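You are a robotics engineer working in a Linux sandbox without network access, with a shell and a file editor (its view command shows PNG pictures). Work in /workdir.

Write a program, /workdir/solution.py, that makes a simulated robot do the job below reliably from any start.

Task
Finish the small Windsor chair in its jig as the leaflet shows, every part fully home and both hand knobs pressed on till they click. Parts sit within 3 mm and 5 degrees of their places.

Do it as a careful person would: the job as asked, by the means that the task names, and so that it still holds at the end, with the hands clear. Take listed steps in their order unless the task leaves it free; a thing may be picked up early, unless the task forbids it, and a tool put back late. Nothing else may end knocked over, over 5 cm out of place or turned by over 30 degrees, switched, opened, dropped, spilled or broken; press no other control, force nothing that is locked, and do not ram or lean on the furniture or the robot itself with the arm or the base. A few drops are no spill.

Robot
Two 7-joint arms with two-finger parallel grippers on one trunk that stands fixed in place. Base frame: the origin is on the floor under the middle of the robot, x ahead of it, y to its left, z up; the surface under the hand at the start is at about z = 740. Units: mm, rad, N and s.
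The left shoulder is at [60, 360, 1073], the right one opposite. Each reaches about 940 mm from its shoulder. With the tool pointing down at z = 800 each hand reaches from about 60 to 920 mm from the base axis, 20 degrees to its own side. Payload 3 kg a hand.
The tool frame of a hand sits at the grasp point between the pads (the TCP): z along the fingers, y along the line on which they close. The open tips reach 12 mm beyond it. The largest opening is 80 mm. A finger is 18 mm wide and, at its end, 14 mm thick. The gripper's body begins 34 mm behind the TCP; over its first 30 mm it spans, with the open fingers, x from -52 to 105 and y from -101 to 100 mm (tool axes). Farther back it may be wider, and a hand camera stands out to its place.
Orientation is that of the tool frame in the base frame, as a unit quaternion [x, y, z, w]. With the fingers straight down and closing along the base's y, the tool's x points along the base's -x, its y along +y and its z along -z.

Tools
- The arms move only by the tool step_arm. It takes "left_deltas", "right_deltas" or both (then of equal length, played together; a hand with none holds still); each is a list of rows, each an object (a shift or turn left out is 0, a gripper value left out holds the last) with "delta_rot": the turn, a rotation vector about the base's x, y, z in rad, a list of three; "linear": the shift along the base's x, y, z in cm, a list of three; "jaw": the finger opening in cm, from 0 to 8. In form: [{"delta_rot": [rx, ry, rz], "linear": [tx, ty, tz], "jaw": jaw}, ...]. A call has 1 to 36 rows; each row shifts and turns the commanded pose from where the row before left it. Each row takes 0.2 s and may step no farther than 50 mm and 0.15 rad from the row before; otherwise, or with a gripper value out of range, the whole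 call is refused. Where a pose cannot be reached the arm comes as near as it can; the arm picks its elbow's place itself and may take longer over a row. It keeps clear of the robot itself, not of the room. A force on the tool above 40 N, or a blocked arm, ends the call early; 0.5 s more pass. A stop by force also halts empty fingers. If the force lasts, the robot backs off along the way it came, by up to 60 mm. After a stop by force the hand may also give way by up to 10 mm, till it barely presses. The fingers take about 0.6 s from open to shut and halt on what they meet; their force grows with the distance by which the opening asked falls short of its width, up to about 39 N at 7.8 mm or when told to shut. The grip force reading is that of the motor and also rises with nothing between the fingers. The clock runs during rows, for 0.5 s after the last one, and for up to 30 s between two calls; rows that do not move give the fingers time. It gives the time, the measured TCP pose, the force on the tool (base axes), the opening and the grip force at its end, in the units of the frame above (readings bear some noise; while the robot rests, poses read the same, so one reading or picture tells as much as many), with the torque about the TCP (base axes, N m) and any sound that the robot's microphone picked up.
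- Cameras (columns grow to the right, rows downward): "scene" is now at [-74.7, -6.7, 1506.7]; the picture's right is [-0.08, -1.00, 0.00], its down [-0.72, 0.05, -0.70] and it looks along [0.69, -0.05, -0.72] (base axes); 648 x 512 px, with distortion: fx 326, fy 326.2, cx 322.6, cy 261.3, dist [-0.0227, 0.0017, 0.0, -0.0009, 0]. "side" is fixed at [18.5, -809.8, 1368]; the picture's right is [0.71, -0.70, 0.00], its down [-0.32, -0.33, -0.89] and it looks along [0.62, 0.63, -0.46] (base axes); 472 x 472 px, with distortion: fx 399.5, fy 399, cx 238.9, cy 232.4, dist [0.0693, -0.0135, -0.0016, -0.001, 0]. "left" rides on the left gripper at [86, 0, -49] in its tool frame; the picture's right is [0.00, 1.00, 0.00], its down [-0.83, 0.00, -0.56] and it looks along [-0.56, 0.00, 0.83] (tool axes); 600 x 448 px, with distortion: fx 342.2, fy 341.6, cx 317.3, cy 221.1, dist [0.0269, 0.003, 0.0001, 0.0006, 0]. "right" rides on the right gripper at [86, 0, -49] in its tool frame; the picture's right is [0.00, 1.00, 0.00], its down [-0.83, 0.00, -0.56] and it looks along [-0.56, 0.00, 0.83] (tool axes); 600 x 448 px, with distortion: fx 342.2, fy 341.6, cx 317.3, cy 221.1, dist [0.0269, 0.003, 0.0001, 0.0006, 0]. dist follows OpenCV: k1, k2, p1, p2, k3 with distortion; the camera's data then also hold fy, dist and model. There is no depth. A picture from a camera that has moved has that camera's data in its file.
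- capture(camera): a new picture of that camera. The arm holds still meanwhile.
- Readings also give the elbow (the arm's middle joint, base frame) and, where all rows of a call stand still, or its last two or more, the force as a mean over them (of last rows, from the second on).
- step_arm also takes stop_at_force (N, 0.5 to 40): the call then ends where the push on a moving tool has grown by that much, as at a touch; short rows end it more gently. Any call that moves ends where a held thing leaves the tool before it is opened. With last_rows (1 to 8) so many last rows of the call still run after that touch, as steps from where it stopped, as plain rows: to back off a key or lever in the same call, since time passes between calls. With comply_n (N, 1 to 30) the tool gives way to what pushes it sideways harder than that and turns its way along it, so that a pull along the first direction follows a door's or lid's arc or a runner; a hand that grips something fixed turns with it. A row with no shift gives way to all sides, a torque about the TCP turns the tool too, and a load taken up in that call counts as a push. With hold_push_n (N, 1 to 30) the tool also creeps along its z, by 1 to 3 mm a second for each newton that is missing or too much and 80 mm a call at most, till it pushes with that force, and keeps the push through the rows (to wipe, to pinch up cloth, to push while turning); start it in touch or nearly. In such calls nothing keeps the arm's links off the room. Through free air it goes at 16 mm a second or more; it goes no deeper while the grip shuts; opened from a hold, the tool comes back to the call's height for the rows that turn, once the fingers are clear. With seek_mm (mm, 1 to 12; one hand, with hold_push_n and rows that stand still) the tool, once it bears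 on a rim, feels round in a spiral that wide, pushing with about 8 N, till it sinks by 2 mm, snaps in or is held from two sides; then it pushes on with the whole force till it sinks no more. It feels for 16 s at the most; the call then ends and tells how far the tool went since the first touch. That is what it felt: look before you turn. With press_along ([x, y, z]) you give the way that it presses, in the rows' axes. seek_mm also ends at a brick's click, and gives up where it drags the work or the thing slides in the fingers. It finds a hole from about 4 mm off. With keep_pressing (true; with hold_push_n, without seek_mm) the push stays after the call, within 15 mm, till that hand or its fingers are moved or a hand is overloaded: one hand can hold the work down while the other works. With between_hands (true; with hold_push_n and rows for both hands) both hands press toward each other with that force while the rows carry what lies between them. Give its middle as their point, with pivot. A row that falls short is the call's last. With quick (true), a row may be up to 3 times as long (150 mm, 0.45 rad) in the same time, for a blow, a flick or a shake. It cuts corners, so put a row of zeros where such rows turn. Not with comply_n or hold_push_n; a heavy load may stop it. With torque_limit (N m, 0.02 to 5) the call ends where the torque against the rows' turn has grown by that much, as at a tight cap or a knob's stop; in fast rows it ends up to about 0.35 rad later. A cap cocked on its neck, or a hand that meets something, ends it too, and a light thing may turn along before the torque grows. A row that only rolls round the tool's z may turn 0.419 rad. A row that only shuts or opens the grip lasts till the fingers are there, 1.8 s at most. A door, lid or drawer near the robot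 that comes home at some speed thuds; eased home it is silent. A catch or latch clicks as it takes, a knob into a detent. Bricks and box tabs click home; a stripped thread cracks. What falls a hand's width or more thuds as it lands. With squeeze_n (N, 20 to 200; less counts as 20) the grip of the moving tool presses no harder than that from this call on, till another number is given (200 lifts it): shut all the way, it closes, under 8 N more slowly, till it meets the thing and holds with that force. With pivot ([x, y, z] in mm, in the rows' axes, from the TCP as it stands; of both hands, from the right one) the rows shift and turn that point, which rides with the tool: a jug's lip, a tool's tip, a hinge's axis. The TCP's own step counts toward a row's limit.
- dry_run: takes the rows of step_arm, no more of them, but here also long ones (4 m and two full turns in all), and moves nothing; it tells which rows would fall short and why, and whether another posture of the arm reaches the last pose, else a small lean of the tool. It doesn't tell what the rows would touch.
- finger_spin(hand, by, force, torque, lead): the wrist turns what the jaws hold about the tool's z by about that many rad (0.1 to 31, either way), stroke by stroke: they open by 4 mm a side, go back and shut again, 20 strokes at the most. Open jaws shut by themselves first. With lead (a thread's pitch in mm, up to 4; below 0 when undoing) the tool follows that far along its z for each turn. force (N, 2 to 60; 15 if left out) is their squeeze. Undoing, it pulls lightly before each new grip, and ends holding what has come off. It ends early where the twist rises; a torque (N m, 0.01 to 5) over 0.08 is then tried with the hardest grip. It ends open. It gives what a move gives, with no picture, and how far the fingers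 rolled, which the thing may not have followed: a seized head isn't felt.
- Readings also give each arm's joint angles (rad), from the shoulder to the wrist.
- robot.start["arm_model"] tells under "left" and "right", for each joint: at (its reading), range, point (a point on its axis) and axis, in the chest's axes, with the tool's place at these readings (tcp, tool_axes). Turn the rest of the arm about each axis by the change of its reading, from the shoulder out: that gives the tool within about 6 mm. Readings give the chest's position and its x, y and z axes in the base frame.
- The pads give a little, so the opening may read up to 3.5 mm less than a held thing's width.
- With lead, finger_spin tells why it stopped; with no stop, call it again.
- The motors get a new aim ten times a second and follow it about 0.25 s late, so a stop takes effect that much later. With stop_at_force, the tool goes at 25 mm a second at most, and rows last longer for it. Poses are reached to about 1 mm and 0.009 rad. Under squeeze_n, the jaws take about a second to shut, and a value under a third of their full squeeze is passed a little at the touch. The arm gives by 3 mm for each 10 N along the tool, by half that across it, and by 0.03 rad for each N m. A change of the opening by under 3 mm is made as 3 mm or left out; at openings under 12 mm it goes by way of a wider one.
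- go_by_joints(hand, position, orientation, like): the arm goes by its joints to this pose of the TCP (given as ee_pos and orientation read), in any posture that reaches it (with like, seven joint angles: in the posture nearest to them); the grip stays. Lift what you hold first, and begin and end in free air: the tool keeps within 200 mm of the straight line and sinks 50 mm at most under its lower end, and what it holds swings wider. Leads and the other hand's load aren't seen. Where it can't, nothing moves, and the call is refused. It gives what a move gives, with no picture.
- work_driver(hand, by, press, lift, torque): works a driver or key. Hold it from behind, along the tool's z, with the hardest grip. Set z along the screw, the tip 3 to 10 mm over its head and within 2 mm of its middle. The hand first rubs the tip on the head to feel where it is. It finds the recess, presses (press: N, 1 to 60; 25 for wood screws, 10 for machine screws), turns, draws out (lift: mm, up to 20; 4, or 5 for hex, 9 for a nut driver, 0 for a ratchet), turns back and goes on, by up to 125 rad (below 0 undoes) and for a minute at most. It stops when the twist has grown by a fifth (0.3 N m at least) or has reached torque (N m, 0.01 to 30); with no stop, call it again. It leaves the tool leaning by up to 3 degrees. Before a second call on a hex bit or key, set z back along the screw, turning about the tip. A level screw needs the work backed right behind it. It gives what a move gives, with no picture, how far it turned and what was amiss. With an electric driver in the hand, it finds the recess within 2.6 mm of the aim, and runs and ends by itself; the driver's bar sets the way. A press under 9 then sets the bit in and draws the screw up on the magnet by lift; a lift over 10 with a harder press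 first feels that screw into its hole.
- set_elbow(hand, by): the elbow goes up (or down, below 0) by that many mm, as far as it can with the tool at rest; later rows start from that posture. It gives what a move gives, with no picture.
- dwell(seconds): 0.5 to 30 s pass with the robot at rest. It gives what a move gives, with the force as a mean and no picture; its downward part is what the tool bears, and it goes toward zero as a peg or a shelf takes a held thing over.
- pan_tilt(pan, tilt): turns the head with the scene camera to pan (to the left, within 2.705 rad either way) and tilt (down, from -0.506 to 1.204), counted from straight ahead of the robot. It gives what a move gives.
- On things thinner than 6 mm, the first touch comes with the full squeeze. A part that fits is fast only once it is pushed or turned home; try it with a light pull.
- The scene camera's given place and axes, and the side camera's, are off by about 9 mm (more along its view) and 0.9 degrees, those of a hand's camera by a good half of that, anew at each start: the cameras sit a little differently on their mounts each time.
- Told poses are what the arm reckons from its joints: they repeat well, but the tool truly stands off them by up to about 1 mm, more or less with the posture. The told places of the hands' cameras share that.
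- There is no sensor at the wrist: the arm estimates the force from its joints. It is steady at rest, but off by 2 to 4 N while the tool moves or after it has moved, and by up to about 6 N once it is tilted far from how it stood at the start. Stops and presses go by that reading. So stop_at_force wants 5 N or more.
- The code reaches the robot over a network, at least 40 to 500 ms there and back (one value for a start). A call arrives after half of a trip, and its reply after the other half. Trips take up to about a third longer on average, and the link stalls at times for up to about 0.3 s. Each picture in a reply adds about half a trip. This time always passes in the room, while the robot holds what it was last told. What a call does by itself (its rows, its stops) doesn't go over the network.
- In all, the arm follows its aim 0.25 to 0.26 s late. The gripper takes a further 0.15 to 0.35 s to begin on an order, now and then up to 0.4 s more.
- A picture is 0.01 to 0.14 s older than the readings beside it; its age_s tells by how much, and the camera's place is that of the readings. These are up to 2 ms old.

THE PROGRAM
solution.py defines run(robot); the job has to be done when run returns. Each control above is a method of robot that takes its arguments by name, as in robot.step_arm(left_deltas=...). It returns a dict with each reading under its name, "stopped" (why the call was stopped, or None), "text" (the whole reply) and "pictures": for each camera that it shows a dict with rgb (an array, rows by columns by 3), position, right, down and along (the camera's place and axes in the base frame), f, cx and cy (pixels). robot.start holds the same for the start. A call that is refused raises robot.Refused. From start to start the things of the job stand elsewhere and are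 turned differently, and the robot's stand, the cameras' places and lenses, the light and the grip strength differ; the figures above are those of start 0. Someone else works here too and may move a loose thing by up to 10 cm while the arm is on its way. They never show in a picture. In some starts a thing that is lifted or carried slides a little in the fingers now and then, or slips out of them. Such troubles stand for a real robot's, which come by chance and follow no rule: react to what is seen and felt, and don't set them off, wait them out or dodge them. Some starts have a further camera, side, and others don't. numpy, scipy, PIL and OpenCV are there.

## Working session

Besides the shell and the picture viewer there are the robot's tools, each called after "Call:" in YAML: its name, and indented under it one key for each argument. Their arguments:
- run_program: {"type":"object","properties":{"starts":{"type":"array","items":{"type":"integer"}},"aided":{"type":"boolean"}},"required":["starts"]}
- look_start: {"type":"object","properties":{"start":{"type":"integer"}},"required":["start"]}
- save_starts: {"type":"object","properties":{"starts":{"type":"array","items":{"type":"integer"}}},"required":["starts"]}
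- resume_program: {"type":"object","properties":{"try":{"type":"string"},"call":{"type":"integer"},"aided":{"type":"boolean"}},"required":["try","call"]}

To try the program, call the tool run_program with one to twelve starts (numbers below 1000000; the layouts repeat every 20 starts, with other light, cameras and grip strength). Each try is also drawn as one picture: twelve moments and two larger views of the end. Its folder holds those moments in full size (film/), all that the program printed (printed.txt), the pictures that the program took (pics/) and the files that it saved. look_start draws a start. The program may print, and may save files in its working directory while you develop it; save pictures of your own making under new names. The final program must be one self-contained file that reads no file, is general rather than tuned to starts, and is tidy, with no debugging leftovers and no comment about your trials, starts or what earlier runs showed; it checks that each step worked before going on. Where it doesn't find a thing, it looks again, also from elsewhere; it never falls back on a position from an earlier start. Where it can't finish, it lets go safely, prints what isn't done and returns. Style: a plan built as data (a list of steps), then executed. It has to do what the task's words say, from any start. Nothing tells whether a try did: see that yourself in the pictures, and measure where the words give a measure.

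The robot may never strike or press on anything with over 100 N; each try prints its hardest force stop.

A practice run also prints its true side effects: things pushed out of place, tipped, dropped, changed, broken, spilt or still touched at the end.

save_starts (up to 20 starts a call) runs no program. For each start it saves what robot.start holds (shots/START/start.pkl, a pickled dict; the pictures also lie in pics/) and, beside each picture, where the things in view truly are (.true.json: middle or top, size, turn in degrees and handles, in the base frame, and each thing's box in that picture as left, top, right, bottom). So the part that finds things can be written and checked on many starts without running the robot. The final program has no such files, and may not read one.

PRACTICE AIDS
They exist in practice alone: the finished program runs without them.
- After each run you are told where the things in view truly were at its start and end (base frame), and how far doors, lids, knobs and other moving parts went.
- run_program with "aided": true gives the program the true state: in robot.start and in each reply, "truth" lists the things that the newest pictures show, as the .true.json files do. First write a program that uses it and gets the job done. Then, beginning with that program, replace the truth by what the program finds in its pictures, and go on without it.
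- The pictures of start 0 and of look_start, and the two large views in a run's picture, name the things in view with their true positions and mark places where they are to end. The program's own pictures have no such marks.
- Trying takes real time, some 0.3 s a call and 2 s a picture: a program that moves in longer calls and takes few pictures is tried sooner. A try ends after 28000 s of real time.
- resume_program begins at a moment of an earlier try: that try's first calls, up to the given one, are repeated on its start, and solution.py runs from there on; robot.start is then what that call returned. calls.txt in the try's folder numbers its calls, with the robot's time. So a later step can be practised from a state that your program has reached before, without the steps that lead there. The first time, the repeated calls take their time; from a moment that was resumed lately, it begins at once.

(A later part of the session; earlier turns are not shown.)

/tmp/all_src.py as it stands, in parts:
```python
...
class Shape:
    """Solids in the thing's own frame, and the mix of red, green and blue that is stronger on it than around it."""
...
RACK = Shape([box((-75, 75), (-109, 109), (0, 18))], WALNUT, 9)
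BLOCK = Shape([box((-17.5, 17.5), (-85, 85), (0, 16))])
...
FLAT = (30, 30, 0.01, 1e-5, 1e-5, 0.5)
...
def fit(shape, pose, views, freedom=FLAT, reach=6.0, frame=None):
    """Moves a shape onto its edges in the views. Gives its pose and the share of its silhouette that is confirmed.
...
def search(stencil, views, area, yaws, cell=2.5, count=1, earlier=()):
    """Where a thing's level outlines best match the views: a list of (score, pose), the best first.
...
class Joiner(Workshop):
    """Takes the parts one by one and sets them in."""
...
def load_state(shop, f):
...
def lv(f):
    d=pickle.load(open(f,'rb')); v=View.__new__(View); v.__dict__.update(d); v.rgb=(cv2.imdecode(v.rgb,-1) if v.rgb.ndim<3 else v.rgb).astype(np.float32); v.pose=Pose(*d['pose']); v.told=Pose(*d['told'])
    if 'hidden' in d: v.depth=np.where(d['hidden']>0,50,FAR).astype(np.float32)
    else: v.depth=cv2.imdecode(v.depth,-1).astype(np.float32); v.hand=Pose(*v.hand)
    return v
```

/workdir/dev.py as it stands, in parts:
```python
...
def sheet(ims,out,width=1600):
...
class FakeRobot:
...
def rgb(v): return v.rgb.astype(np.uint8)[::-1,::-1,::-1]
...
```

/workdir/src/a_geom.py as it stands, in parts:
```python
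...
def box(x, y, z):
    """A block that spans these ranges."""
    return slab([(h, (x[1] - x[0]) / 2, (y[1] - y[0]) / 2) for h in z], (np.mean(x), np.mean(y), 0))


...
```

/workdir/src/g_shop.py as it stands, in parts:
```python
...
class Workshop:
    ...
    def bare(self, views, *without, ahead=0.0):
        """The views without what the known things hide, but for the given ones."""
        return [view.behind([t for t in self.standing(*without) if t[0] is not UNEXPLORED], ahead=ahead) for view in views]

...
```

```bash
cd /workdir; for s in 230 232 233; do echo "== $s"; for n in $(grep -n "slipped out" runs/027_start$s/log.txt | cut -d: -f1); do sed -n "$((n-4)),$((n))p" runs/027_start$s/log.txt | cut -c1-330; done; done; n=$(grep -n "slipped out" runs/027_start233/log.txt | head -1| cut -d: -f1); sed -n "$((n+1)),$((n+32))p" runs/027_start233/log.txt | grep -v "elbow\|stops so far: 1'\]" | cut -c1-260
```

```text
== 230
[119 143s cpu29] == wedge 2 of 4 left cost 1.50 tilt 20 [ 0.  0. 30.] az -38 0 
[125 149s cpu30] before grip 0.93 [ 0.03  0.3  -0.11] p125
[129 153s cpu30] gripped left [-109.14  350.33 -100.32] F [-0.8 -0.5  0.4] T [-0.01 -0.22  0.21] open 13.30
[130 155s cpu30]   ! left step_arm [-109.53  350.53  -60.12] F [-0.9 -1.  -0.9] open 0.00 ['stopped in row 5 (left hand): the held thing left the tool; the commanded pose is now the measured one']
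[130 155s cpu30] RETRY wedge 2 of 4 the wedge slipped out of the fingers
[819 1111s cpu184] gripped right [   1.57 -299.56 -111.07] F [ 1.5  0.5 -1. ] T [-0.12  0.33  0.06] open 20.90
[820 1112s cpu184]   ! right step_arm [   1.18 -299.76  -71.37] F [-0.1 -1.1 -3.9] open 20.90 ['stops so far: 2, the hardest at 40 N']
[820 1112s cpu184] lifted right [   1.18 -299.76  -71.37] F [-0.1 -1.1 -3.9] T [-0.06  0.1   0.07] open 20.90
[822 1115s cpu185]   ! right step_arm [   1.71 -299.45   64.63] F [-0.2 -0.8 -3.1] open 0.00 ['stops so far: 2, the hardest at 40 N', 'stopped in row 5 (right hand): the held thing left the tool; the commanded pose is now the measured one']
[822 1115s cpu185] RETRY arm rail the arm rail slipped out of the fingers
== 232
[133 160s cpu31] before grip 0.93 [0.23 0.24 0.13] p133
[137 164s cpu31] gripped left [-166.36  199.95 -100.1 ] F [-0.6  0.   0.8] T [ 0.18 -0.33 -0.12] open 13.30
[138 166s cpu31] lifted left [-166.84  200.25  -60.4 ] F [-0.8 -0.6 -1.7] T [ 0.2  -0.28 -0.04] open 13.30
[140 169s cpu31]   ! left step_arm [-46.46 105.75  59.43] F [-1.9  -0.69 -1.8 ] open 0.00 ['heard: thud', 'stopped in row 9 (left hand): the held thing left the tool; the commanded pose is now the measured one']
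[140 169s cpu31] RETRY wedge 2 of 4 the wedge slipped out of the fingers
== 233
[248 304s cpu42] before grip 1.00 [ 1.94  0.28 -1.02] p248
[252 309s cpu42] gripped left [ 69.28 226.18  28.24] F [ 1.1  0.4 -1.3] T [-0.24 -0.18  0.02] open 6.20
[253 311s cpu42] lifted left [ 69.19 226.09  68.14] F [-0.5  2.  -2.3] T [-0.26 -0.26 -0.11] open 6.20
[255 313s cpu42]   ! left step_arm [ 68.74 226.41 168.84] F [-0.3  1.8 -2.2] open 0.00 ['stopped in row 4 (left hand): the held thing left the tool; the commanded pose is now the measured one']
[255 313s cpu42] RETRY long spindle 2 of 5 the long spindle slipped out of the fingers
[255 313s cpu42] STATE retry
[265 322s cpu43] inspect long spindle 0.00 [  68.6  223.5 -129. ] yaw -14.2 lean [-0.  0.] [0. 0. 0.] ['p262', 'p265']
[274 331s cpu50] TRUTH []
[274 331s cpu50] FALLEN? 0.82 [ 182.03  151.67 -129.72] [ 185.7  236.4 -128.2] yaw 87.4 lean [ -2.6 -57.2] ['p268', 'p271', 'p274']
[283 345s cpu55] FALLEN close 0.83 [ 183.38  151.76 -129.72] [ 187.   236.5 -128.2] yaw 87.4 lean [ -2.6 -57.2] ['p277', 'p280', 'p283']
[293 359s cpu56] inspect long spindle 0.73 [ 188.3  236.  -130.8] yaw 104.6 lean [ -2.6 -57.2] [ 1.32 -0.46 -2.61] ['p286', 'p290', 'p293']
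[293 359s cpu76] == long spindle 2 of 5 left cost 12.31 tilt 79 [-7.74  0.   36.53] az -93 -90 RELAY [-185.2 -115.2 -128.2] yaw 90.0 lean [ -0.  -57.3]
[300 388s cpu76] before grip 0.97 [-1.03 -0.36 -0.42] p300
[304 391s cpu76] before grip 0.86 [ 0.06 -0.44  1.19] p304
[305 393s cpu76] gripped left [ 187.01  198.84 -120.9 ] F [0.3 0.9 4.9] T [-0.11  0.05  0.2 ] open 11.00
[306 394s cpu76] lifted left [185.22 199.55 -84.1 ] F [-0.4  0.3 -1.8] T [-0.05 -0.1  -0.18] open 11.00
[313 407s cpu77] put down -2.99 [ 0.7  2.4 -3. ]
[329 428s cpu78] inspect long spindle 0.90 [-184.1 -114.  -131.3] yaw 57.9 lean [ -0.4 -57.3] [ 1.09  1.17 -3.11] ['p323', 'p326', 'p329']
[329 428s cpu143] == long spindle 2 of 5 right cost 9.26 tilt 56 [-11.24   0.   157.8 ] az -90 -60 
[335 466s cpu143] before grip 1.00 [-0.91 -1.47 -0.16] p335
[339 470s cpu143]   ! right step_arm [-185.62 -272.61 -119.58] F [-1.3 -1.   1.6] open 20.90 ["stopped in row 4 (right hand): FORCE"]
[340 471s cpu143] RETRY long spindle 2 of 5 the long spindle can't be got between the fingers
[340 471s cpu143] STATE retry
[352 486s cpu147] TRUTH []
[352 486s cpu147] FALLEN? 0.93 [-185.34 -199.99 -129.72] [-185.2 -115.2 -128.2] yaw 89.8 lean [ -0.2 -57.3] ['p346', 'p349', 'p352']
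[361 498s cpu151] FALLEN close 0.89 [-185.06 -199.74 -129.72] [-184.7 -115.  -128.2] yaw 89.6 lean [ -0.4 -57.3] ['p355', 'p358', 'p361']
[370 508s cpu151] inspect long spindle 0.85 [-184.5 -114.3 -130.1] yaw 67.5 lean [ -0.4 -57.3] [ 0.17  0.66 -1.9 ] ['p364', 'p367', 'p370']
[370 508s cpu202] == long spindle 2 of 5 right cost 8.08 tilt 56 [-11.24   0.   157.8 ] az -90 -60 
[376 546s cpu203] before grip 0.99 [-0.49 -1.17 -0.77] p376
[380 549s cpu203]   ! right step_arm [-185.62 -271.41 -119.28] F [-0.6 -0.2 -0.9] open 20.70 ['stops so far: 1, the hardest at 40 N', 'stopped in row 4 (right hand): the force on the tool passed its limit at 40 N (the readings are from after the stop); the com
[381 550s cpu203]   ! right step_arm [-185.81 -271.6   -83.88] F [-1.5 -0.7 -1.7] open 20.70 ['stops so far: 1, the hardest at 40 N']
```

View /workdir/runs/027_start233/film.png

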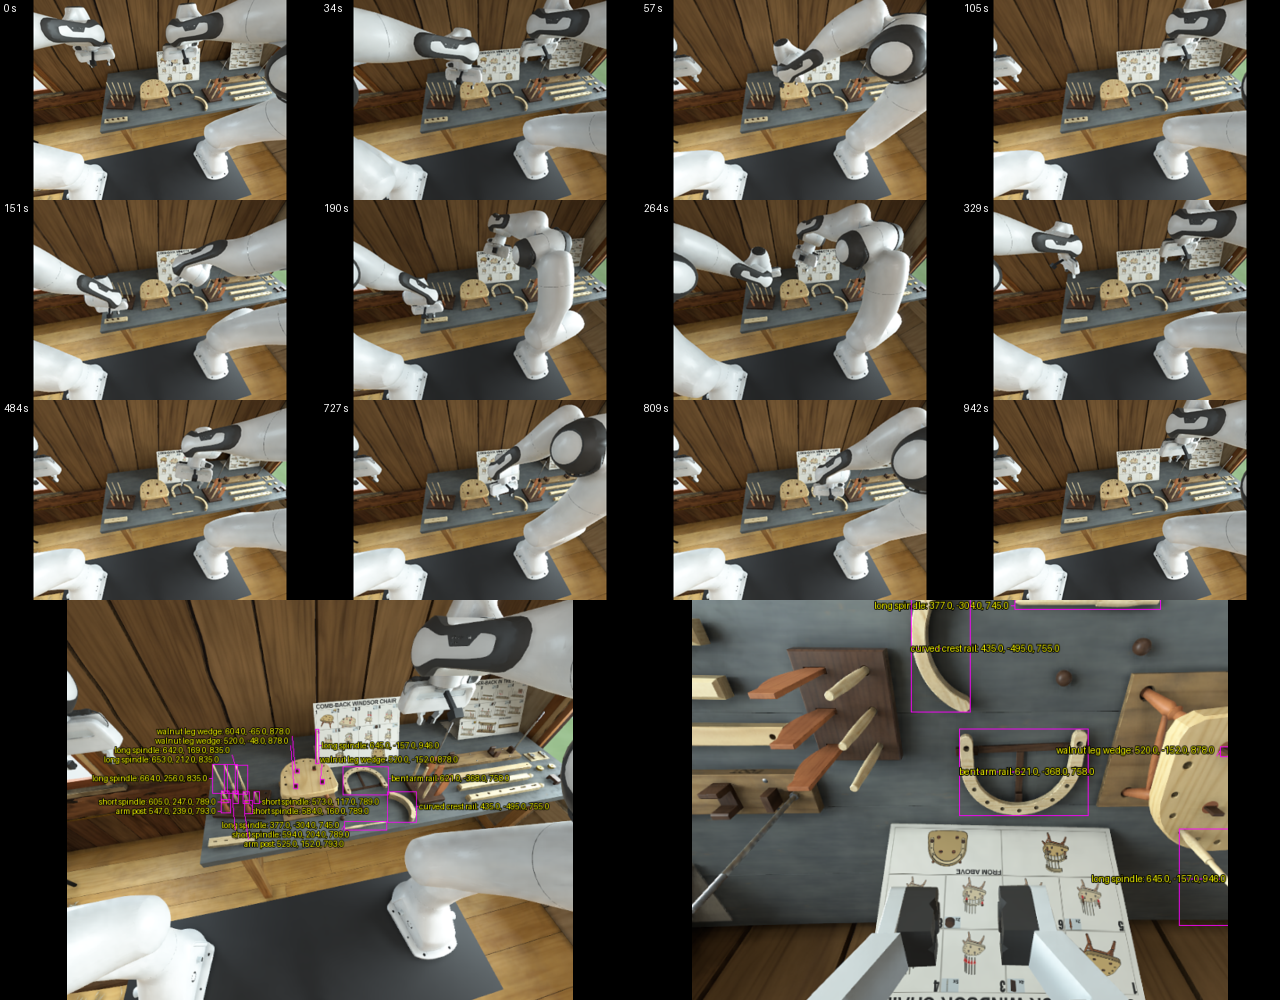

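```bash
cd /workdir; grep -n "FALLEN\|inspect wedge\|RETRY\|TROUBLE\|==" runs/027_start232/log.txt | tail -12 | cut -c1-220; ls runs/027_start232/state*; cat src/c_vision.py
```

```text
22:[95 111s cpu26] inspect wedge 0.93 [-170.2  239.7 -130. ] yaw -174.7 lean [-0. -0.] [-0.51 -0.64 -0.  ] ['p091', 'p095']
23:[95 111s cpu26] inspect wedge 0.97 [-166.6  200.1 -130. ] yaw -174.6 lean [-0. -0.] [-0.55 -0.4  -0.  ] ['p091', 'p095']
24:[95 111s cpu26] inspect wedge 0.95 [-163.   160.5 -130. ] yaw -175.0 lean [-0. -0.] [-0.52 -0.19 -0.  ] ['p091', 'p095']
25:[95 111s cpu27] == wedge 1 of 4 right cost 1.44 tilt 0 [ 0.  0. 29.] az 5 0 
40:[126 153s cpu30] == wedge 2 of 4 left cost 1.06 tilt 0 [ 0.  0. 29.] az 5 0 
46:[140 169s cpu31] RETRY wedge 2 of 4 the wedge slipped out of the fingers
49:[151 178s cpu34] FALLEN? 0.76 [ -57.32  138.71 -135.  ] [ -39.5  139.1 -135.3] yaw -175.3 lean [-57.2  -1.3] ['p145', 'p148', 'p151']
51:[162 192s cpu37] FALLEN close 0.79 [ -50.76  138.79 -133.53] [ -68.6  137.9 -134.1] yaw 2.8 lean [57.1  2.8] ['p155', 'p158', 'p162']
52:[173 204s cpu39] inspect wedge 0.94 [ -68.1  138.  -133.9] yaw 35.8 lean [57.2  2.6] [0.42 0.09 0.15] ['p166', 'p169', 'p173']
53:[173 204s cpu81] == wedge 2 of 4 left cost 1.11 tilt 0 [ 0.  0. 29.] az 5 0 
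68:[202 301s cpu138] == wedge 3 of 4 right cost 1.07 tilt 0 [ 0.  0. 29.] az 6 0 
83:[231 339s cpu191] TROUBLE Traceback (most recent call last):
runs/027_start232/state088.pkl
runs/027_start232/state122.pkl
runs/027_start232/state140.pkl
runs/027_start232/state198.pkl
runs/027_start232/state231.pkl


# ---------------------------------------------------------------- pictures

FAR = 1e6


class View:
    """A picture with its camera. base is the robot's frame; mount corrects the camera's told place."""

    def __init__(self, picture, base=Pose(), mount=Pose()):
        self.rgb = picture["rgb"].astype(np.float32)
        u, _, vt = np.linalg.svd(np.array([picture["right"], picture["down"], picture["along"]], float).T)
        self.told = Pose(picture["position"], u @ vt)
        self.pose = base * self.told * mount
        self.focal = np.array([picture["f"], picture.get("fy", picture["f"])], float)
        self.centre = np.array([picture["cx"], picture["cy"]], float)
        self.dist = np.array(picture.get("dist", np.zeros(5)), float)
        self.depth = np.full(self.rgb.shape[:2], FAR, np.float32)

    def project(self, points, pose=None):
        q = (pose or self.pose).local(points)
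        x, y = np.moveaxis(np.clip(q[..., :2] / np.maximum(q[..., 2:], 1e-3), -3, 3), -1, 0)
        r2 = np.minimum(x * x + y * y, 3)
        k1, k2, p1, p2, k3 = self.dist
        gain = 1 + r2 * (k1 + r2 * (k2 + r2 * k3))
        return self.centre + self.focal * np.stack([x * gain + 2 * p1 * x * y + p2 * (r2 + 2 * x * x),
                                                    y * gain + 2 * p2 * x * y + p1 * (r2 + 2 * y * y)], -1)

    def sample(self, image, pixels, smooth=cv2.INTER_LINEAR):
        pixels = np.asarray(pixels, np.float32)
        return cv2.remap(image, pixels[..., 0], pixels[..., 1], smooth, borderMode=cv2.BORDER_REPLICATE)

    def shows(self, points):
        """Which points lie in the picture with nothing known in front of them."""
        pixels, depth = self.project(points), self.pose.local(points)[..., 2]
        height, width = self.depth.shape
        inside = ((pixels > 3) & (pixels < (width - 4, height - 4))).all(-1) & (depth > 20)
        u, v = np.moveaxis(np.where(inside[..., None], pixels, 0).round().astype(int), -1, 0)
        return inside & (depth < self.depth[v, u])

    def behind(self, things, rim=2, ahead=0.0):
        """This view without what lies behind the given (shape, pose) pairs, or up to so far ahead of them."""
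        faces = np.concatenate([pose(s.contour(pose.local(self.pose.p))[1])
                                for shape, pose in things for s in shape.solids] + [np.zeros((0, 4, 3))])
        corners = self.pose.local(faces)
        order = [k for k in np.argsort(-corners[..., 2].mean(1)) if corners[k, :, 2].min() > 5]
        index = np.full(self.depth.shape, -1, np.int32)
        for k, face in zip(order, self.project(faces[order]).round().astype(np.int32)):
            cv2.fillConvexPoly(index, face, int(k))
        v, u = np.nonzero(index >= 0)
        rays = (np.c_[u, v] - self.centre) / self.focal
        rays = np.c_[rays / (1 + self.dist[0] * (rays ** 2).sum(1, keepdims=True)), np.ones(len(u))]
        normals, k = np.cross(corners[:, 2] - corners[:, 0], corners[:, 3] - corners[:, 1]), index[v, u]
        reach = (normals * corners[:, 0]).sum(1)[k] / np.minimum((normals[k] * rays).sum(1), -1e-9)
        depth = np.full_like(self.depth, FAR)
        depth[v, u] = np.clip(reach, corners[..., 2].min(1)[k], corners[..., 2].max(1)[k]) - ahead
        view = copy.copy(self)
        view.depth = np.minimum(self.depth, cv2.erode(depth, np.ones((2 * rim + 1,) * 2, np.uint8)))
        return view

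    def less(self, backdrop):
        """What has changed since an earlier picture from the same place."""
        gain = np.median((self.rgb + 1) / (backdrop.rgb + 1), axis=(0, 1))
        view = copy.copy(self)
        view.rgb = 50 * np.tanh(np.abs(self.rgb - gain * backdrop.rgb) / 40)
        return view

    def outline(self, shape, pose, spacing=2.0):
        """Points on the thing's silhouette (in its own frame) and the outward directions there (in the picture)."""
        contours = [s.contour(pose.local(self.pose.p)) for s in shape.solids]
        edges, faces = (np.concatenate(c) for c in zip(*contours))
        ends = self.project(pose(edges))
        along = ends[:, 1] - ends[:, 0]
        reached = np.r_[0, np.cumsum(np.linalg.norm(along, axis=1))]
        marks = np.interp(np.arange(spacing / 2, reached[-1], max(spacing, reached[-1] / 600)),
                          reached, np.arange(len(reached)))
        index, share = marks.astype(int), (marks % 1)[:, None]
        points = edges[index, 0] * (1 - share) + edges[index, 1] * share
        normals = unit(along[index]) @ np.array([[0, 1], [-1, 0]])
        pixels = self.project(pose(points))
        keep = self.shows(pose(points))
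        if keep.any():
            corner = pixels[keep].min(0) - 4
            mask = np.zeros((3 * (pixels[keep].max(0) + 4 - corner)).astype(int)[::-1], np.uint8)
            for face in (3 * (self.project(pose(faces)) - corner)).round().astype(np.int32):
                cv2.fillConvexPoly(mask, face, 1)
            u, v = (3 * (pixels[keep] + 1.2 * normals[keep] - corner)).round().astype(int).T
            keep[keep] = mask[v, u] == 0
        return points[keep], normals[keep]

    def edges(self, shape, pose, reach):
        """Seeks the thing's edge across its silhouette: points, directions, pixels found and their weights."""
        points, normals = self.outline(shape, pose)
        if len(points) == 0:
            return points, normals, normals, np.zeros(0)
        pixels = self.project(pose(points))
        steps = np.arange(-reach - 2, reach + 2.01, 0.25)
        across = pixels[:, None] + steps[:, None] * normals[:, None]
        aside = normals[:, None] @ np.array([[0, 0.8], [-0.8, 0]])
        colours = sum(self.sample(self.rgb, across + k * aside, cv2.INTER_CUBIC) for k in (-1, 0, 1)) / 3
        fall = -4 * ndimage.gaussian_filter1d(colours, 2.5, axis=1, order=1, mode="nearest")
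        strength = np.linalg.norm(fall, axis=2) if reach < 1.6 or shape.tint is None else fall @ unit(shape.tint)
        peaks = (strength >= np.roll(strength, 1, 1)) & (strength > np.roll(strength, -1, 1))
        score = np.where(peaks & (np.abs(steps) <= reach), strength, 0) * np.exp(-0.5 * (steps / reach) ** 2)
        rows, best = np.arange(len(points)), score.argmax(1)
        weight = np.where(score[rows, best] > 0, np.clip((strength[rows, best] - 1.5) / 5, 0, 1), 0)
        # The lens blurs light, not pixel values, so the edge lies where the light falls off fastest.
        steepness = np.linalg.norm(fall * np.abs(colours) ** 1.2, axis=2)
        best = np.clip(np.where(np.abs(steps - steps[best, None]) < 0.8, steepness, -1).argmax(1), 1, len(steps) - 2)
        a, b, c = (steepness[rows, best + k] for k in (-1, 0, 1))
        offset = steps[best] + 0.125 * np.clip((c - a) / np.maximum(2 * b - a - c, 1e-6), -1, 1)
        return points, normals, pixels + offset[:, None] * normals, weight


FLAT = (30, 30, 0.01, 1e-5, 1e-5, 0.5)
FREE = (30, 30, 30, 0.5, 0.5, 0.5)


def misfit(view, pose, edges):
    points, normals, found, weight = edges
    return ((view.project(pose(points)) - found) * normals).sum(1) * np.sqrt(weight)


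def fit(shape, pose, views, freedom=FLAT, reach=6.0, frame=None):
    """Moves a shape onto its edges in the views. Gives its pose and the share of its silhouette that is confirmed.

    freedom says how far it may be off: mm along, then rad about, the axes of the frame."""
    frame = frame or Pose(pose.p)
    inside, d = frame.inverse() * pose, np.zeros(6)

    def moved(q):
        return frame * Pose().nudged(q * freedom) * inside

    for r in [r for r in (reach, reach * 0.7, reach * 0.45) if r > 2] + [2, 2, 1.5, 1.2]:
        found = [(v, v.edges(shape, moved(d), r)) for v in views]
        if sum(e[3].sum() for _, e in found) < 5:
            return pose, 0.0

        def errors(q):
            at = moved(q)
            return np.concatenate([misfit(v, at, e) for v, e in found])

        jacobian = np.stack([errors(d + 1e-4 * k) for k in np.eye(6)], 1) / 1e-4 - errors(d)[:, None] / 1e-4
        for _ in range(4):
            e0 = errors(d)
            weighted = jacobian.T / (1 + (e0 / (0.25 * r)) ** 2) / r ** 2
            d = d - np.linalg.solve(weighted @ jacobian + np.eye(6), weighted @ e0 + d)
    return moved(d), support(shape, moved(d), views)


def likeliest(shape, guesses, views):
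    """Of (penalty, pose) guesses that differ little from the first, the pose whose silhouette lies best on edges."""
    penalties, poses = zip(*guesses)
    scores = -len(views) * np.array(penalties, float)
    for view in views:
        points, normals = view.outline(shape, poses[0])
        if len(points) > 5:
            blur = max(0.8, 0.6 * view.focal[0] / np.linalg.norm(poses[0](points) - view.pose.p, axis=1).mean())
            pixels = view.project(np.array([pose(points) for pose in poses]))
            fall = sum(normals[:, k, None] * view.sample(ndimage.gaussian_filter(view.rgb, (blur, blur, 0), order), pixels)
                       for k, order in enumerate([(0, 1, 0), (1, 0, 0)]))
            strength = blur * np.linalg.norm(fall, axis=2)
            scores += (strength / (strength + 5)).sum(1) / max(len(points), 30)
    return poses[scores.argmax()]


def support(shape, pose, views):
    """The share of a thing's silhouette that lies on edges in the views."""
    hits = []
    for view in views:
        points, normals, found, weight = view.edges(shape, pose, 1.5)
        hits.append(weight * (np.abs(((view.project(pose(points)) - found) * normals).sum(1)) < 0.9))
    hits = np.concatenate(hits)
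    return float(hits.sum() / max(len(hits), 15))


def search(stencil, views, area, yaws, cell=2.5, count=1, earlier=()):
    """Where a thing's level outlines best match the views: a list of (score, pose), the best first.

    stencil holds (polygon, tint) pairs, area is (x from, x to, y from, y to); what the earlier views show doesn't count."""
    xs, ys = np.arange(area[0], area[1], cell), np.arange(area[2], area[3], cell)
    layers = {}
    for polygon, tint in stencil:
        closed = np.vstack([polygon, polygon[:1]]) if len(polygon) > 2 else np.asarray(polygon, float)
        reached = np.r_[0, np.cumsum(np.linalg.norm(np.diff(closed, axis=0), axis=1))]
        marks = np.interp(np.linspace(0, reached[-1], int(reached[-1] / 1.5) + 1, endpoint=False),
                          reached, np.arange(len(reached)))
        index = marks.astype(int)
        along = closed[index + 1] - closed[index]
        layers.setdefault((round(float(closed[0, 2]), 1), tint), []).append(
            np.hstack([closed[index] + along * (marks % 1)[:, None], np.cross(unit(along), Z)]))
    layers = {key: np.concatenate(value) for key, value in layers.items()}
    radius = int(max(np.linalg.norm(v[:, :2], axis=1).max() for v in layers.values()) / cell) + 2
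    size = [cv2.getOptimalDFTSize(len(a) + 2 * radius) for a in (ys, xs)]
    grid = np.stack(np.meshgrid(area[0] + cell * (np.arange(size[1]) - radius),
                                area[2] + cell * (np.arange(size[0]) - radius)), -1)
    fields = {key: fft.rfft2(slopes(views, grid, *key) - slopes(earlier, grid, *key)) for key in layers}
    total = sum(len(v) for v in layers.values())
    best, best_yaw = np.full((len(ys), len(xs)), -1.0), np.zeros((len(ys), len(xs)))
    for yaw in yaws:
        spectrum = 0
        for key, marks in layers.items():
            column, row, _ = (np.round(marks[:, :3] @ about(Z, yaw).T / cell).astype(int) + radius).T
            kernel = np.zeros((2, *size), np.float32)
            for k, weights in enumerate((marks[:, 3:] @ about(Z, yaw).T).T[:2]):
                np.add.at(kernel[k], (row, column), weights / total)
            spectrum = spectrum + (fields[key] * np.conj(fft.rfft2(kernel))).sum(0)
        score = fft.irfft2(spectrum, size)[:len(ys), :len(xs)]
        best_yaw[score > best] = yaw
        best = np.maximum(best, score)
    found = []
    for _ in range(count):
        row, column = np.unravel_index(best.argmax(), best.shape)
        found.append((float(best[row, column]), level(xs[column], ys[row], 0, best_yaw[row, column])))
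        best[np.hypot(xs - xs[column], ys[:, None] - ys[row]) < 15] = -1
    return found


def slopes(views, grid, height, tint):
    """The direction in which a tint falls off, over a level grid, as a mean of the views that show each place."""
    points = np.dstack([grid, np.full(grid.shape[:2], height)])
    total, seen = 0, 0
    for view in views:
        pixels = view.project(points)
        image = cv2.GaussianBlur(np.sqrt(view.rgb) @ np.float32(unit(tint)), (0, 0), 0.7)
        flat = cv2.GaussianBlur(view.sample(image, pixels), (0, 0), 0.7)
        fall = -np.array(np.gradient(flat)[::-1])
        shown = view.shows(points)
        total = total + shown * fall / (np.hypot(*fall) + 0.12)
        seen = seen + shown
    return np.float32(total / np.maximum(seen, np.clip(len(views), 1, 1.5)))
```

```bash
cd /workdir; cat > drops.py <<'E'
import re,glob,sys
rows=[]
for d in sorted(glob.glob('runs/%s_start*'%sys.argv[1])):
    L=open(d+'/log.txt').read().split('\n')
    idx=[i for i,l in enumerate(L) if 'DROPPED' in l]
    for a,b in zip(idx,idx[1:]+[len(L)]):
        kind=re.search(r'DROPPED ([a-z ]+) \[(.*)\]',L[a]); seg=L[a:b]
        tr=[l for l in seg if 'TRUTH' in l]; t=''
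        if tr:
            T=eval(tr[0].split('TRUTH ')[1]); 
            T=[x for x in T if abs(x[2])>3 or kind.group(1) in('arm rail','hand knob','crest rail')]
            t=' '.join('%s y%d t%d'%([round(v) for v in x[0]],x[1],x[2]) for x in T)
        tb=[i for i,l in enumerate(seg) if 'TROUBLE' in l]; err=''
        if tb: err=[l for l in seg[tb[0]:] if 'Hopeless: ' in l][:1]; err=err[0][-42:] if err else '?'
        rows.append((kind.group(1),d[-3:],L[a].split()[0][1:],[round(float(v)) for v in kind.group(2).split()],t,sum('RETRY' in l for l in seg),err))
for r in sorted(rows): print(*r)
E
python drops.py 026
```

```text
arm post 220 511 [36, 295, 99]  1 
arm post 221 566 [-49, 117, 129] [-96, 269, -126] y-67 t91 10 >.Hopeless: arm post 2 of 2 failed 9 times
arm post 223 768 [-20, 248, 39] [-76, 306, -126] y67 t91 1 
arm post 224 708 [-21, 354, 99]  1 
arm post 226 772 [-20, -88, 100] [-22, -73, 9] y166 t91 1 
arm post 227 783 [35, 200, 99]  2 ss: the arm post isn't to be seen anywhere
arm post 229 881 [-55, 299, -21]  1 
arm rail 220 603 [21, -31, 198] [118, -250, -125] y172 t178 1 
arm rail 221 710 [68, -281, 193] [-11, -247, -121] y124 t4 1 
arm rail 222 713 [83, -232, -76] [82, -317, -117] y-88 t0 1 
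arm rail 223 921 [-20, -396, -14] [70, -358, -126] y1 t2 1 
arm rail 224 773 [98, -240, 218] [65, -244, -121] y130 t4 1 
arm rail 225 857 [19, -41, 195] [35, -217, -126] y-82 t2 2 
arm rail 226 929 [18, -300, 160] [101, -300, -123] y6 t4 1 ss: the arm rail isn't to be seen anywhere
arm rail 227 930 [-39, -130, 201] [6, -235, -122] y-83 t4 19 .Hopeless: hand knob 2 of 2 failed 9 times
arm rail 228 949 [147, -349, -15] [101, -266, -126] y95 t2 1 
arm rail 229 939 [35, -245, 192] [57, -226, -115] y-38 t10 1 
crest rail 220 966 [-75, -255, -9] [-105, -233, -119] y-124 t0 1 
crest rail 221 1104 [-141, -364, 43] [-120, -382, -120] y13 t0 3 
crest rail 222 1316 [-87, -171, 71] [-104, -203, -120] y23 t0 2 : the crest rail isn't to be seen anywhere
crest rail 223 1191 [-107, -219, -8] [-39, -221, -120] y-84 t180 1 
crest rail 224 957 [-131, -229, 195] [-119, -253, -119] y2 t0 1 
crest rail 228 2005 [-137, -280, 19] [-116, -323, -120] y-65 t0 1 
crest rail 229 1149 [105, 0, 203] [23, -29, 29] y-154 t137 1 : the crest rail isn't to be seen anywhere
hand knob 220 725 [-95, -16, 74]  1 s: the hand knob isn't to be seen anywhere
hand knob 221 792 [-130, 37, 94]  2 r hand can take the hand knob to its place
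hand knob 222 822 [-37, 33, 91]  9 .Hopeless: hand knob 2 of 2 failed 9 times
hand knob 223 1043 [-37, 59, 104]  2 
hand knob 225 1043 [-107, -103, -3]  17 .Hopeless: hand knob 2 of 2 failed 9 times
hand knob 228 1040 [-45, -76, 107]  9 .Hopeless: hand knob 1 of 2 failed 9 times
hand knob 229 1026 [-147, -199, -21] [-146, -199, -127] y74 t0 [-122, 25, -127] y151 t0 1 
long spindle 220 333 [106, 109, 178] [249, 37, -129] y154 t91 1 and can take the long spindle to its place
long spindle 222 297 [91, 128, 188] [37, 259, -108] y47 t91 2 and can take the long spindle to its place
long spindle 224 318 [93, 256, 139] [73, 203, -108] y-4 t92 1 
long spindle 226 390 [104, 0, 184] [218, -17, -130] y-36 t91 1 and can take the long spindle to its place
long spindle 228 586 [70, 218, 69]  1 
long spindle 229 337 [78, 396, 188] [83, 399, -40] y-88 t4 15 the long spindle isn't to be seen anywhere
short spindle 220 436 [135, 220, 63]  1 
short spindle 222 581 [34, 193, 93] [17, 208, -107] y-116 t91 1 nd can take the short spindle to its place
short spindle 223 533 [26, 257, 123]  1 nd can take the short spindle to its place
short spindle 224 552 [33, 379, -27]  1 
short spindle 225 469 [30, -39, 152]  3 nd can take the short spindle to its place
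short spindle 226 522 [29, 216, 92] [28, 219, -107] y-57 t89 1 
short spindle 227 609 [118, 214, 63] [104, 180, -107] y103 t91 1 
short spindle 228 784 [0, 321, 63]  1 
short spindle 229 776 [-16, 180, -27]  1 
wedge 221 134 [-65, 252, 60] [-110, 368, -116] y10 t87 3 
wedge 222 162 [-41, -53, 59] [-20, -36, 2] y-100 t87 1 
wedge 223 180 [-85, 104, 61] [-89, 166, -133] y-82 t87 2 
wedge 225 113 [-18, 83, 60]  1 ither hand can take the wedge to its place
wedge 226 243 [-137, 313, -61]  1 
wedge 227 104 [15, 25, 58] [-10, 251, -133] y67 t87 2 
wedge 228 182 [-73, 32, 59] [-88, 77, -124] y-111 t87 [43, 36, 3] y-90 t4 2 eless: the wedge isn't to be seen anywhere
wedge 229 133 [-136, 282, -60]  1 
```

```bash
cd /workdir; cat > t.py <<'E'
from dev import *
import glob,re
for d in ['027_start231','027_start236','027_start237','027_start234']:
    sh=Joiner(FakeRobot()); sh.want_earlier=False
    S=sorted(glob.glob('runs/'+d+'/state*.pkl')); load_state(sh,S[0])
    log=open('runs/'+d+'/log.txt').read()
    for name,shape,dims in (('long spindle',RACK,((-75,75),(-109,109))),('wedge',BLOCK,((-17.5,17.5),(-85,85)))):
        tags=re.search(r"inspect %s .*\['(p\d+)', '(p\d+)'\]"%name,log).groups()
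        holder=[t for t in sh.things if t.shape is shape][0]
        views=sh.bare([lv('runs/%s/%s.pkl'%(d,t)) for t in tags],holder)
        out=[]
        for h in range(14,26):
            s=Shape([box(*dims,(0,h))],shape.tint)
            p,share=fit(s,holder.pose,views,FLAT,4); out.append('%d:%.2f'%(h,share))
        print(d[-3:],name[:4],*out)
E
python t.py; grep -n "DROPPED arm post" -A32 runs/026_start227/log.txt | grep -v "stops so far\|elbow" | cut -c1-200
```

```text
231 long 14:0.58 15:0.57 16:0.58 17:0.69 18:0.78 19:0.86 20:0.79 21:0.73 22:0.68 23:0.69 24:0.61 25:0.53
231 wedg 14:0.91 15:0.93 16:0.92 17:0.56 18:0.66 19:0.62 20:0.55 21:0.57 22:0.58 23:0.58 24:0.57 25:0.56
236 long 14:0.46 15:0.47 16:0.48 17:0.49 18:0.64 19:0.64 20:0.67 21:0.64 22:0.62 23:0.60 24:0.58 25:0.54
236 wedg 14:0.94 15:0.88 16:0.75 17:0.73 18:0.70 19:0.53 20:0.43 21:0.41 22:0.46 23:0.47 24:0.49 25:0.45
237 long 14:0.50 15:0.48 16:0.51 17:0.61 18:0.70 19:0.74 20:0.69 21:0.61 22:0.48 23:0.45 24:0.44 25:0.41
237 wedg 14:0.94 15:0.92 16:0.69 17:0.55 18:0.73 19:0.56 20:0.54 21:0.56 22:0.55 23:0.56 24:0.55 25:0.54
234 long 14:0.54 15:0.55 16:0.58 17:0.74 18:0.84 19:0.89 20:0.84 21:0.74 22:0.70 23:0.56 24:0.55 25:0.54
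234 wedg 14:0.79 15:0.77 16:0.73 17:0.50 18:0.46 19:0.35 20:0.41 21:0.50 22:0.66 23:0.66 24:0.63 25:0.56
579:[783 1334s cpu273] DROPPED arm post [ 34.85 199.53  98.9 ]
581-[784 1335s cpu273] RETRY arm post 2 of 2 the arm post slipped out of the fingers
582-[784 1335s cpu273] STATE retry
588-[796 1349s cpu278] TRUTH [([-20.3, -89.1, 29.3], -90.0, 0), ([57.4, 210.9, -81.7], -67.0, 0)]
589-[796 1349s cpu278] FALLEN? 0.67 [  21.91   33.12 -116.97] [ -23.9   45.  -116.5] yaw 166.5 lean [ 55.4 -14.5] ['p790', 'p793', 'p796']
594-[806 1368s cpu283] FALLEN close 0.63 [  29.32   45.04 -110.08] [  76.5   42.  -109. ] yaw -9.8 lean [-57.2   3.8] ['p799', 'p803', 'p806']
595-[806 1368s cpu283] FALLEN? 0.54 [-136.6   285.   -109.29] [-149.4  239.4 -108.8] yaw -102.6 lean [15.6 55.1] ['p790', 'p793', 'p796']
599-[815 1381s cpu287] FALLEN close 0.50 [-113.51  260.98 -109.18] [-126.3  215.4 -110.1] yaw 67.8 lean [15.6 55.1] ['p809', 'p812', 'p815']
600-[815 1381s cpu287] FALLEN? 0.53 [-131.46   52.51    9.08] [-126.7    5.4    8.6] yaw 91.2 lean [-5.7 57. ] ['p790', 'p793', 'p796']
604-[824 1394s cpu290] FALLEN close 0.28 [-131.65   32.14    7.8 ] [-133.   -15.2    8.8] yaw -97.7 lean [ 1.7 57.3] ['p818', 'p821', 'p824']
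608-[833 1410s cpu293] inspect arm post 0.40 [  75.7   46.2 -107.8] yaw -9.1 lean [-57.2   2.6] [-0.85  4.23  1.27] ['p827', 'p830', 'p833']
609-[833 1410s cpu293] RETRY arm post 2 of 2 the arm post isn't where it was
610-[833 1410s cpu293] STATE retry
```

```bash
cd /workdir; sed -n 42,186p src/a_geom.py
```

```text
def bearing(v):
    return float(np.degrees(np.arctan2(v[1], v[0])))


def angle_between(a, b):
    return float(np.degrees(np.arccos(np.clip(unit(a) @ unit(b), -1, 1))))


def swing(a, b):
    """The smallest turn that takes direction a to direction b."""
    axis = np.cross(a, b)
    return about(unit(axis) if np.linalg.norm(axis) > 1e-9 else X, angle_between(a, b))


class Pose:
    """A place p (mm) and axes R; pose(points) maps points out of that frame."""

    def __init__(self, p=(0, 0, 0), R=np.eye(3)):
        self.p, self.R = np.array(p, float), np.array(R, float)

    def __call__(self, points):
        return np.asarray(points, float) @ self.R.T + self.p

    def __mul__(self, other):
        return Pose(self(other.p), self.R @ other.R)

    def inverse(self):
        return Pose(-self.p @ self.R, self.R.T)

    def local(self, points):
        return (np.asarray(points, float) - self.p) @ self.R

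    def shifted(self, by):
        return Pose(self.p + by, self.R)

    def nudged(self, d):
        return Pose(self.p + d[:3], turn(d[3:]) @ self.R)

    def to(self, other):
        """Shift and rotation vector that lead to the other pose."""
        return np.r_[other.p - self.p, Rotation.from_matrix(other.R @ self.R.T).as_rotvec()]

    def near(self, other, mm):
        """Whether the other pose is within so many mm, a turn counting as at 200 mm from its axis."""
        return np.linalg.norm(self.to(other) * (1, 1, 1, 200, 200, 200)) < mm

    @property
    def yaw(self):
        return bearing(self.R[:, 0])

    @property
    def lean(self):
        return angle_between(self.R[:, 2], Z)


def level(x, y, z, yaw=0.0):
    return Pose((x, y, z), about(Z, yaw))


def unrolled(pose):
    """The pose of a part that lies on its side, without any roll about its length."""
    across = unit(np.cross(Z, pose.R[:, 2]))
    return Pose(pose.p, np.c_[np.cross(across, pose.R[:, 2]), across, pose.R[:, 2]])


def hand_axes(azimuth, tilt=0.0):
    """Fingers down, then tipped toward the azimuth by tilt; the camera trails behind."""
    return about(Z, azimuth) @ about(Y, -tilt) @ np.diag([-1.0, 1.0, -1.0])


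# ---------------------------------------------------------------- shapes

class Solid:
    """A closed surface of stacked rings: bottom to top, each counter-clockwise."""

    def __init__(self, rings):
        v = self.rings = np.asarray(rings, float)
        beside = np.roll(v, -1, 1)
        self.quads = np.stack([v[:-1], beside[:-1], beside[1:], v[1:]], 2)
        self.normals = unit(np.cross(beside[1:] - v[:-1], v[1:] - beside[:-1]))
        self.middles = self.quads.mean(2)

    def contour(self, eye):
        """Ends of the edges between faces turned to and from the eye, with the face in front on their left."""
        front = ((eye - self.middles) * self.normals).sum(-1) > 0
        beside = np.roll(front, -1, 1)
        above = np.vstack([front[1:], front[-1:]])
        q = self.quads
        pairs = [q[front & ~beside][:, [1, 2]], q[~front & beside][:, [2, 1]],
                 q[front & ~above][:, [2, 3]], q[~front & above][:, [3, 2]]]
        return np.concatenate(pairs), q[front]

    def cloud(self, spacing=6.0):
        """Points spread over the surface."""
        points = []
        for a, b, c, d in self.quads.reshape(-1, 4, 3):
            nu = int(max(np.linalg.norm(b - a), np.linalg.norm(c - d)) / spacing) + 2
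            nv = int(max(np.linalg.norm(d - a), np.linalg.norm(c - b)) / spacing) + 2
            points.append(np.linspace(np.linspace(a, b, nu), np.linspace(d, c, nu), nv).reshape(-1, 3))
        points = np.concatenate(points)
        return points[np.unique(np.round(points / (0.6 * spacing)), axis=0, return_index=True)[1]]


def heading(degrees):
    a = np.radians(degrees)
    return np.stack([np.cos(a), np.sin(a), np.zeros_like(a)], -1)


def lathe(profile, at=(0, 0, 0), sides=24):
    """A turned part from (height, radius) pairs."""
    profile = [(profile[0][0], 0)] + list(profile) + [(profile[-1][0], 0)]
    ring = heading(np.arange(sides) * 360 / sides)
    return Solid([ring * r + h * Z + at for h, r in profile])


def rod(foot, top, radius):
    ring = radius * heading(np.arange(0.0, 360, 30))
    return Solid([0 * ring + foot, ring + foot, ring + top, 0 * ring + top])


def slab(profile, at=(0, 0, 0)):
    """A four-sided part from (height, half size in x, half size in y)."""
    profile = [(profile[0][0], 0, 0)] + list(profile) + [(profile[-1][0], 0, 0)]
    corners = np.array([[1, -1, 0], [1, 1, 0], [-1, 1, 0], [-1, -1, 0]])
    return Solid([corners * (a, b, 0) + h * Z + at for h, a, b in profile])


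def box(x, y, z):
    """A block that spans these ranges."""
    return slab([(h, (x[1] - x[0]) / 2, (y[1] - y[0]) / 2) for h in z], (np.mean(x), np.mean(y), 0))


def bow(span, arms, profile):
    """A rail bent round the seat's back, with straight arms and round ends, from (height, half width) pairs."""
    angles = np.linspace(-span, span, int(span / 2.5) + 1)
    line = list(BOW_CENTRE + BOW_RADIUS * heading(angles))
    if arms:
        line = [line[0] - arms * X] + line + [line[-1] - arms * X]
        angles = np.r_[-span, angles, span]
    cap = np.array([45, 90, 135])
    line = np.array(line + line[-1:] * 3 + line[::-1] + line[:1] * 3)
    out = heading(np.r_[angles, span + cap, angles[::-1] + 180, 180 - span + cap])
    profile = [(profile[0][0], 0)] + list(profile) + [(profile[-1][0], 0)]
    return Solid([line + out * w + h * Z for h, w in profile])
```

```bash
cd /workdir; cat > t.py <<'E'
from dev import *
import re
ims=[]
log=open('runs/027_start231/log.txt').read()
tags=re.findall(r"before grip .* (p\d+)",log)
v=lv('runs/027_start231/%s.pkl'%tags[14]); ims.append(cv2.resize(rgb(v),None,fx=1.3,fy=1.3))
log=open('runs/026_start220/log.txt').read()
i=log.index('DROPPED arm rail'); print(log[i:i+2600][:10])
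tags=re.findall(r"inspect arm rail .*\['(p\d+)', '(p\d+)'",log); print(tags)
for t in (tags[0][0],tags[1][0],tags[1][1]):
    ims.append(cv2.resize(rgb(lv('runs/026_start220/%s.pkl'%t)),None,fx=1.3,fy=1.3))
sheet(ims,'v/a.png')
E
python t.py
```

```text
DROPPED ar
[('p585', 'p588'), ('p628', 'p631')]
```

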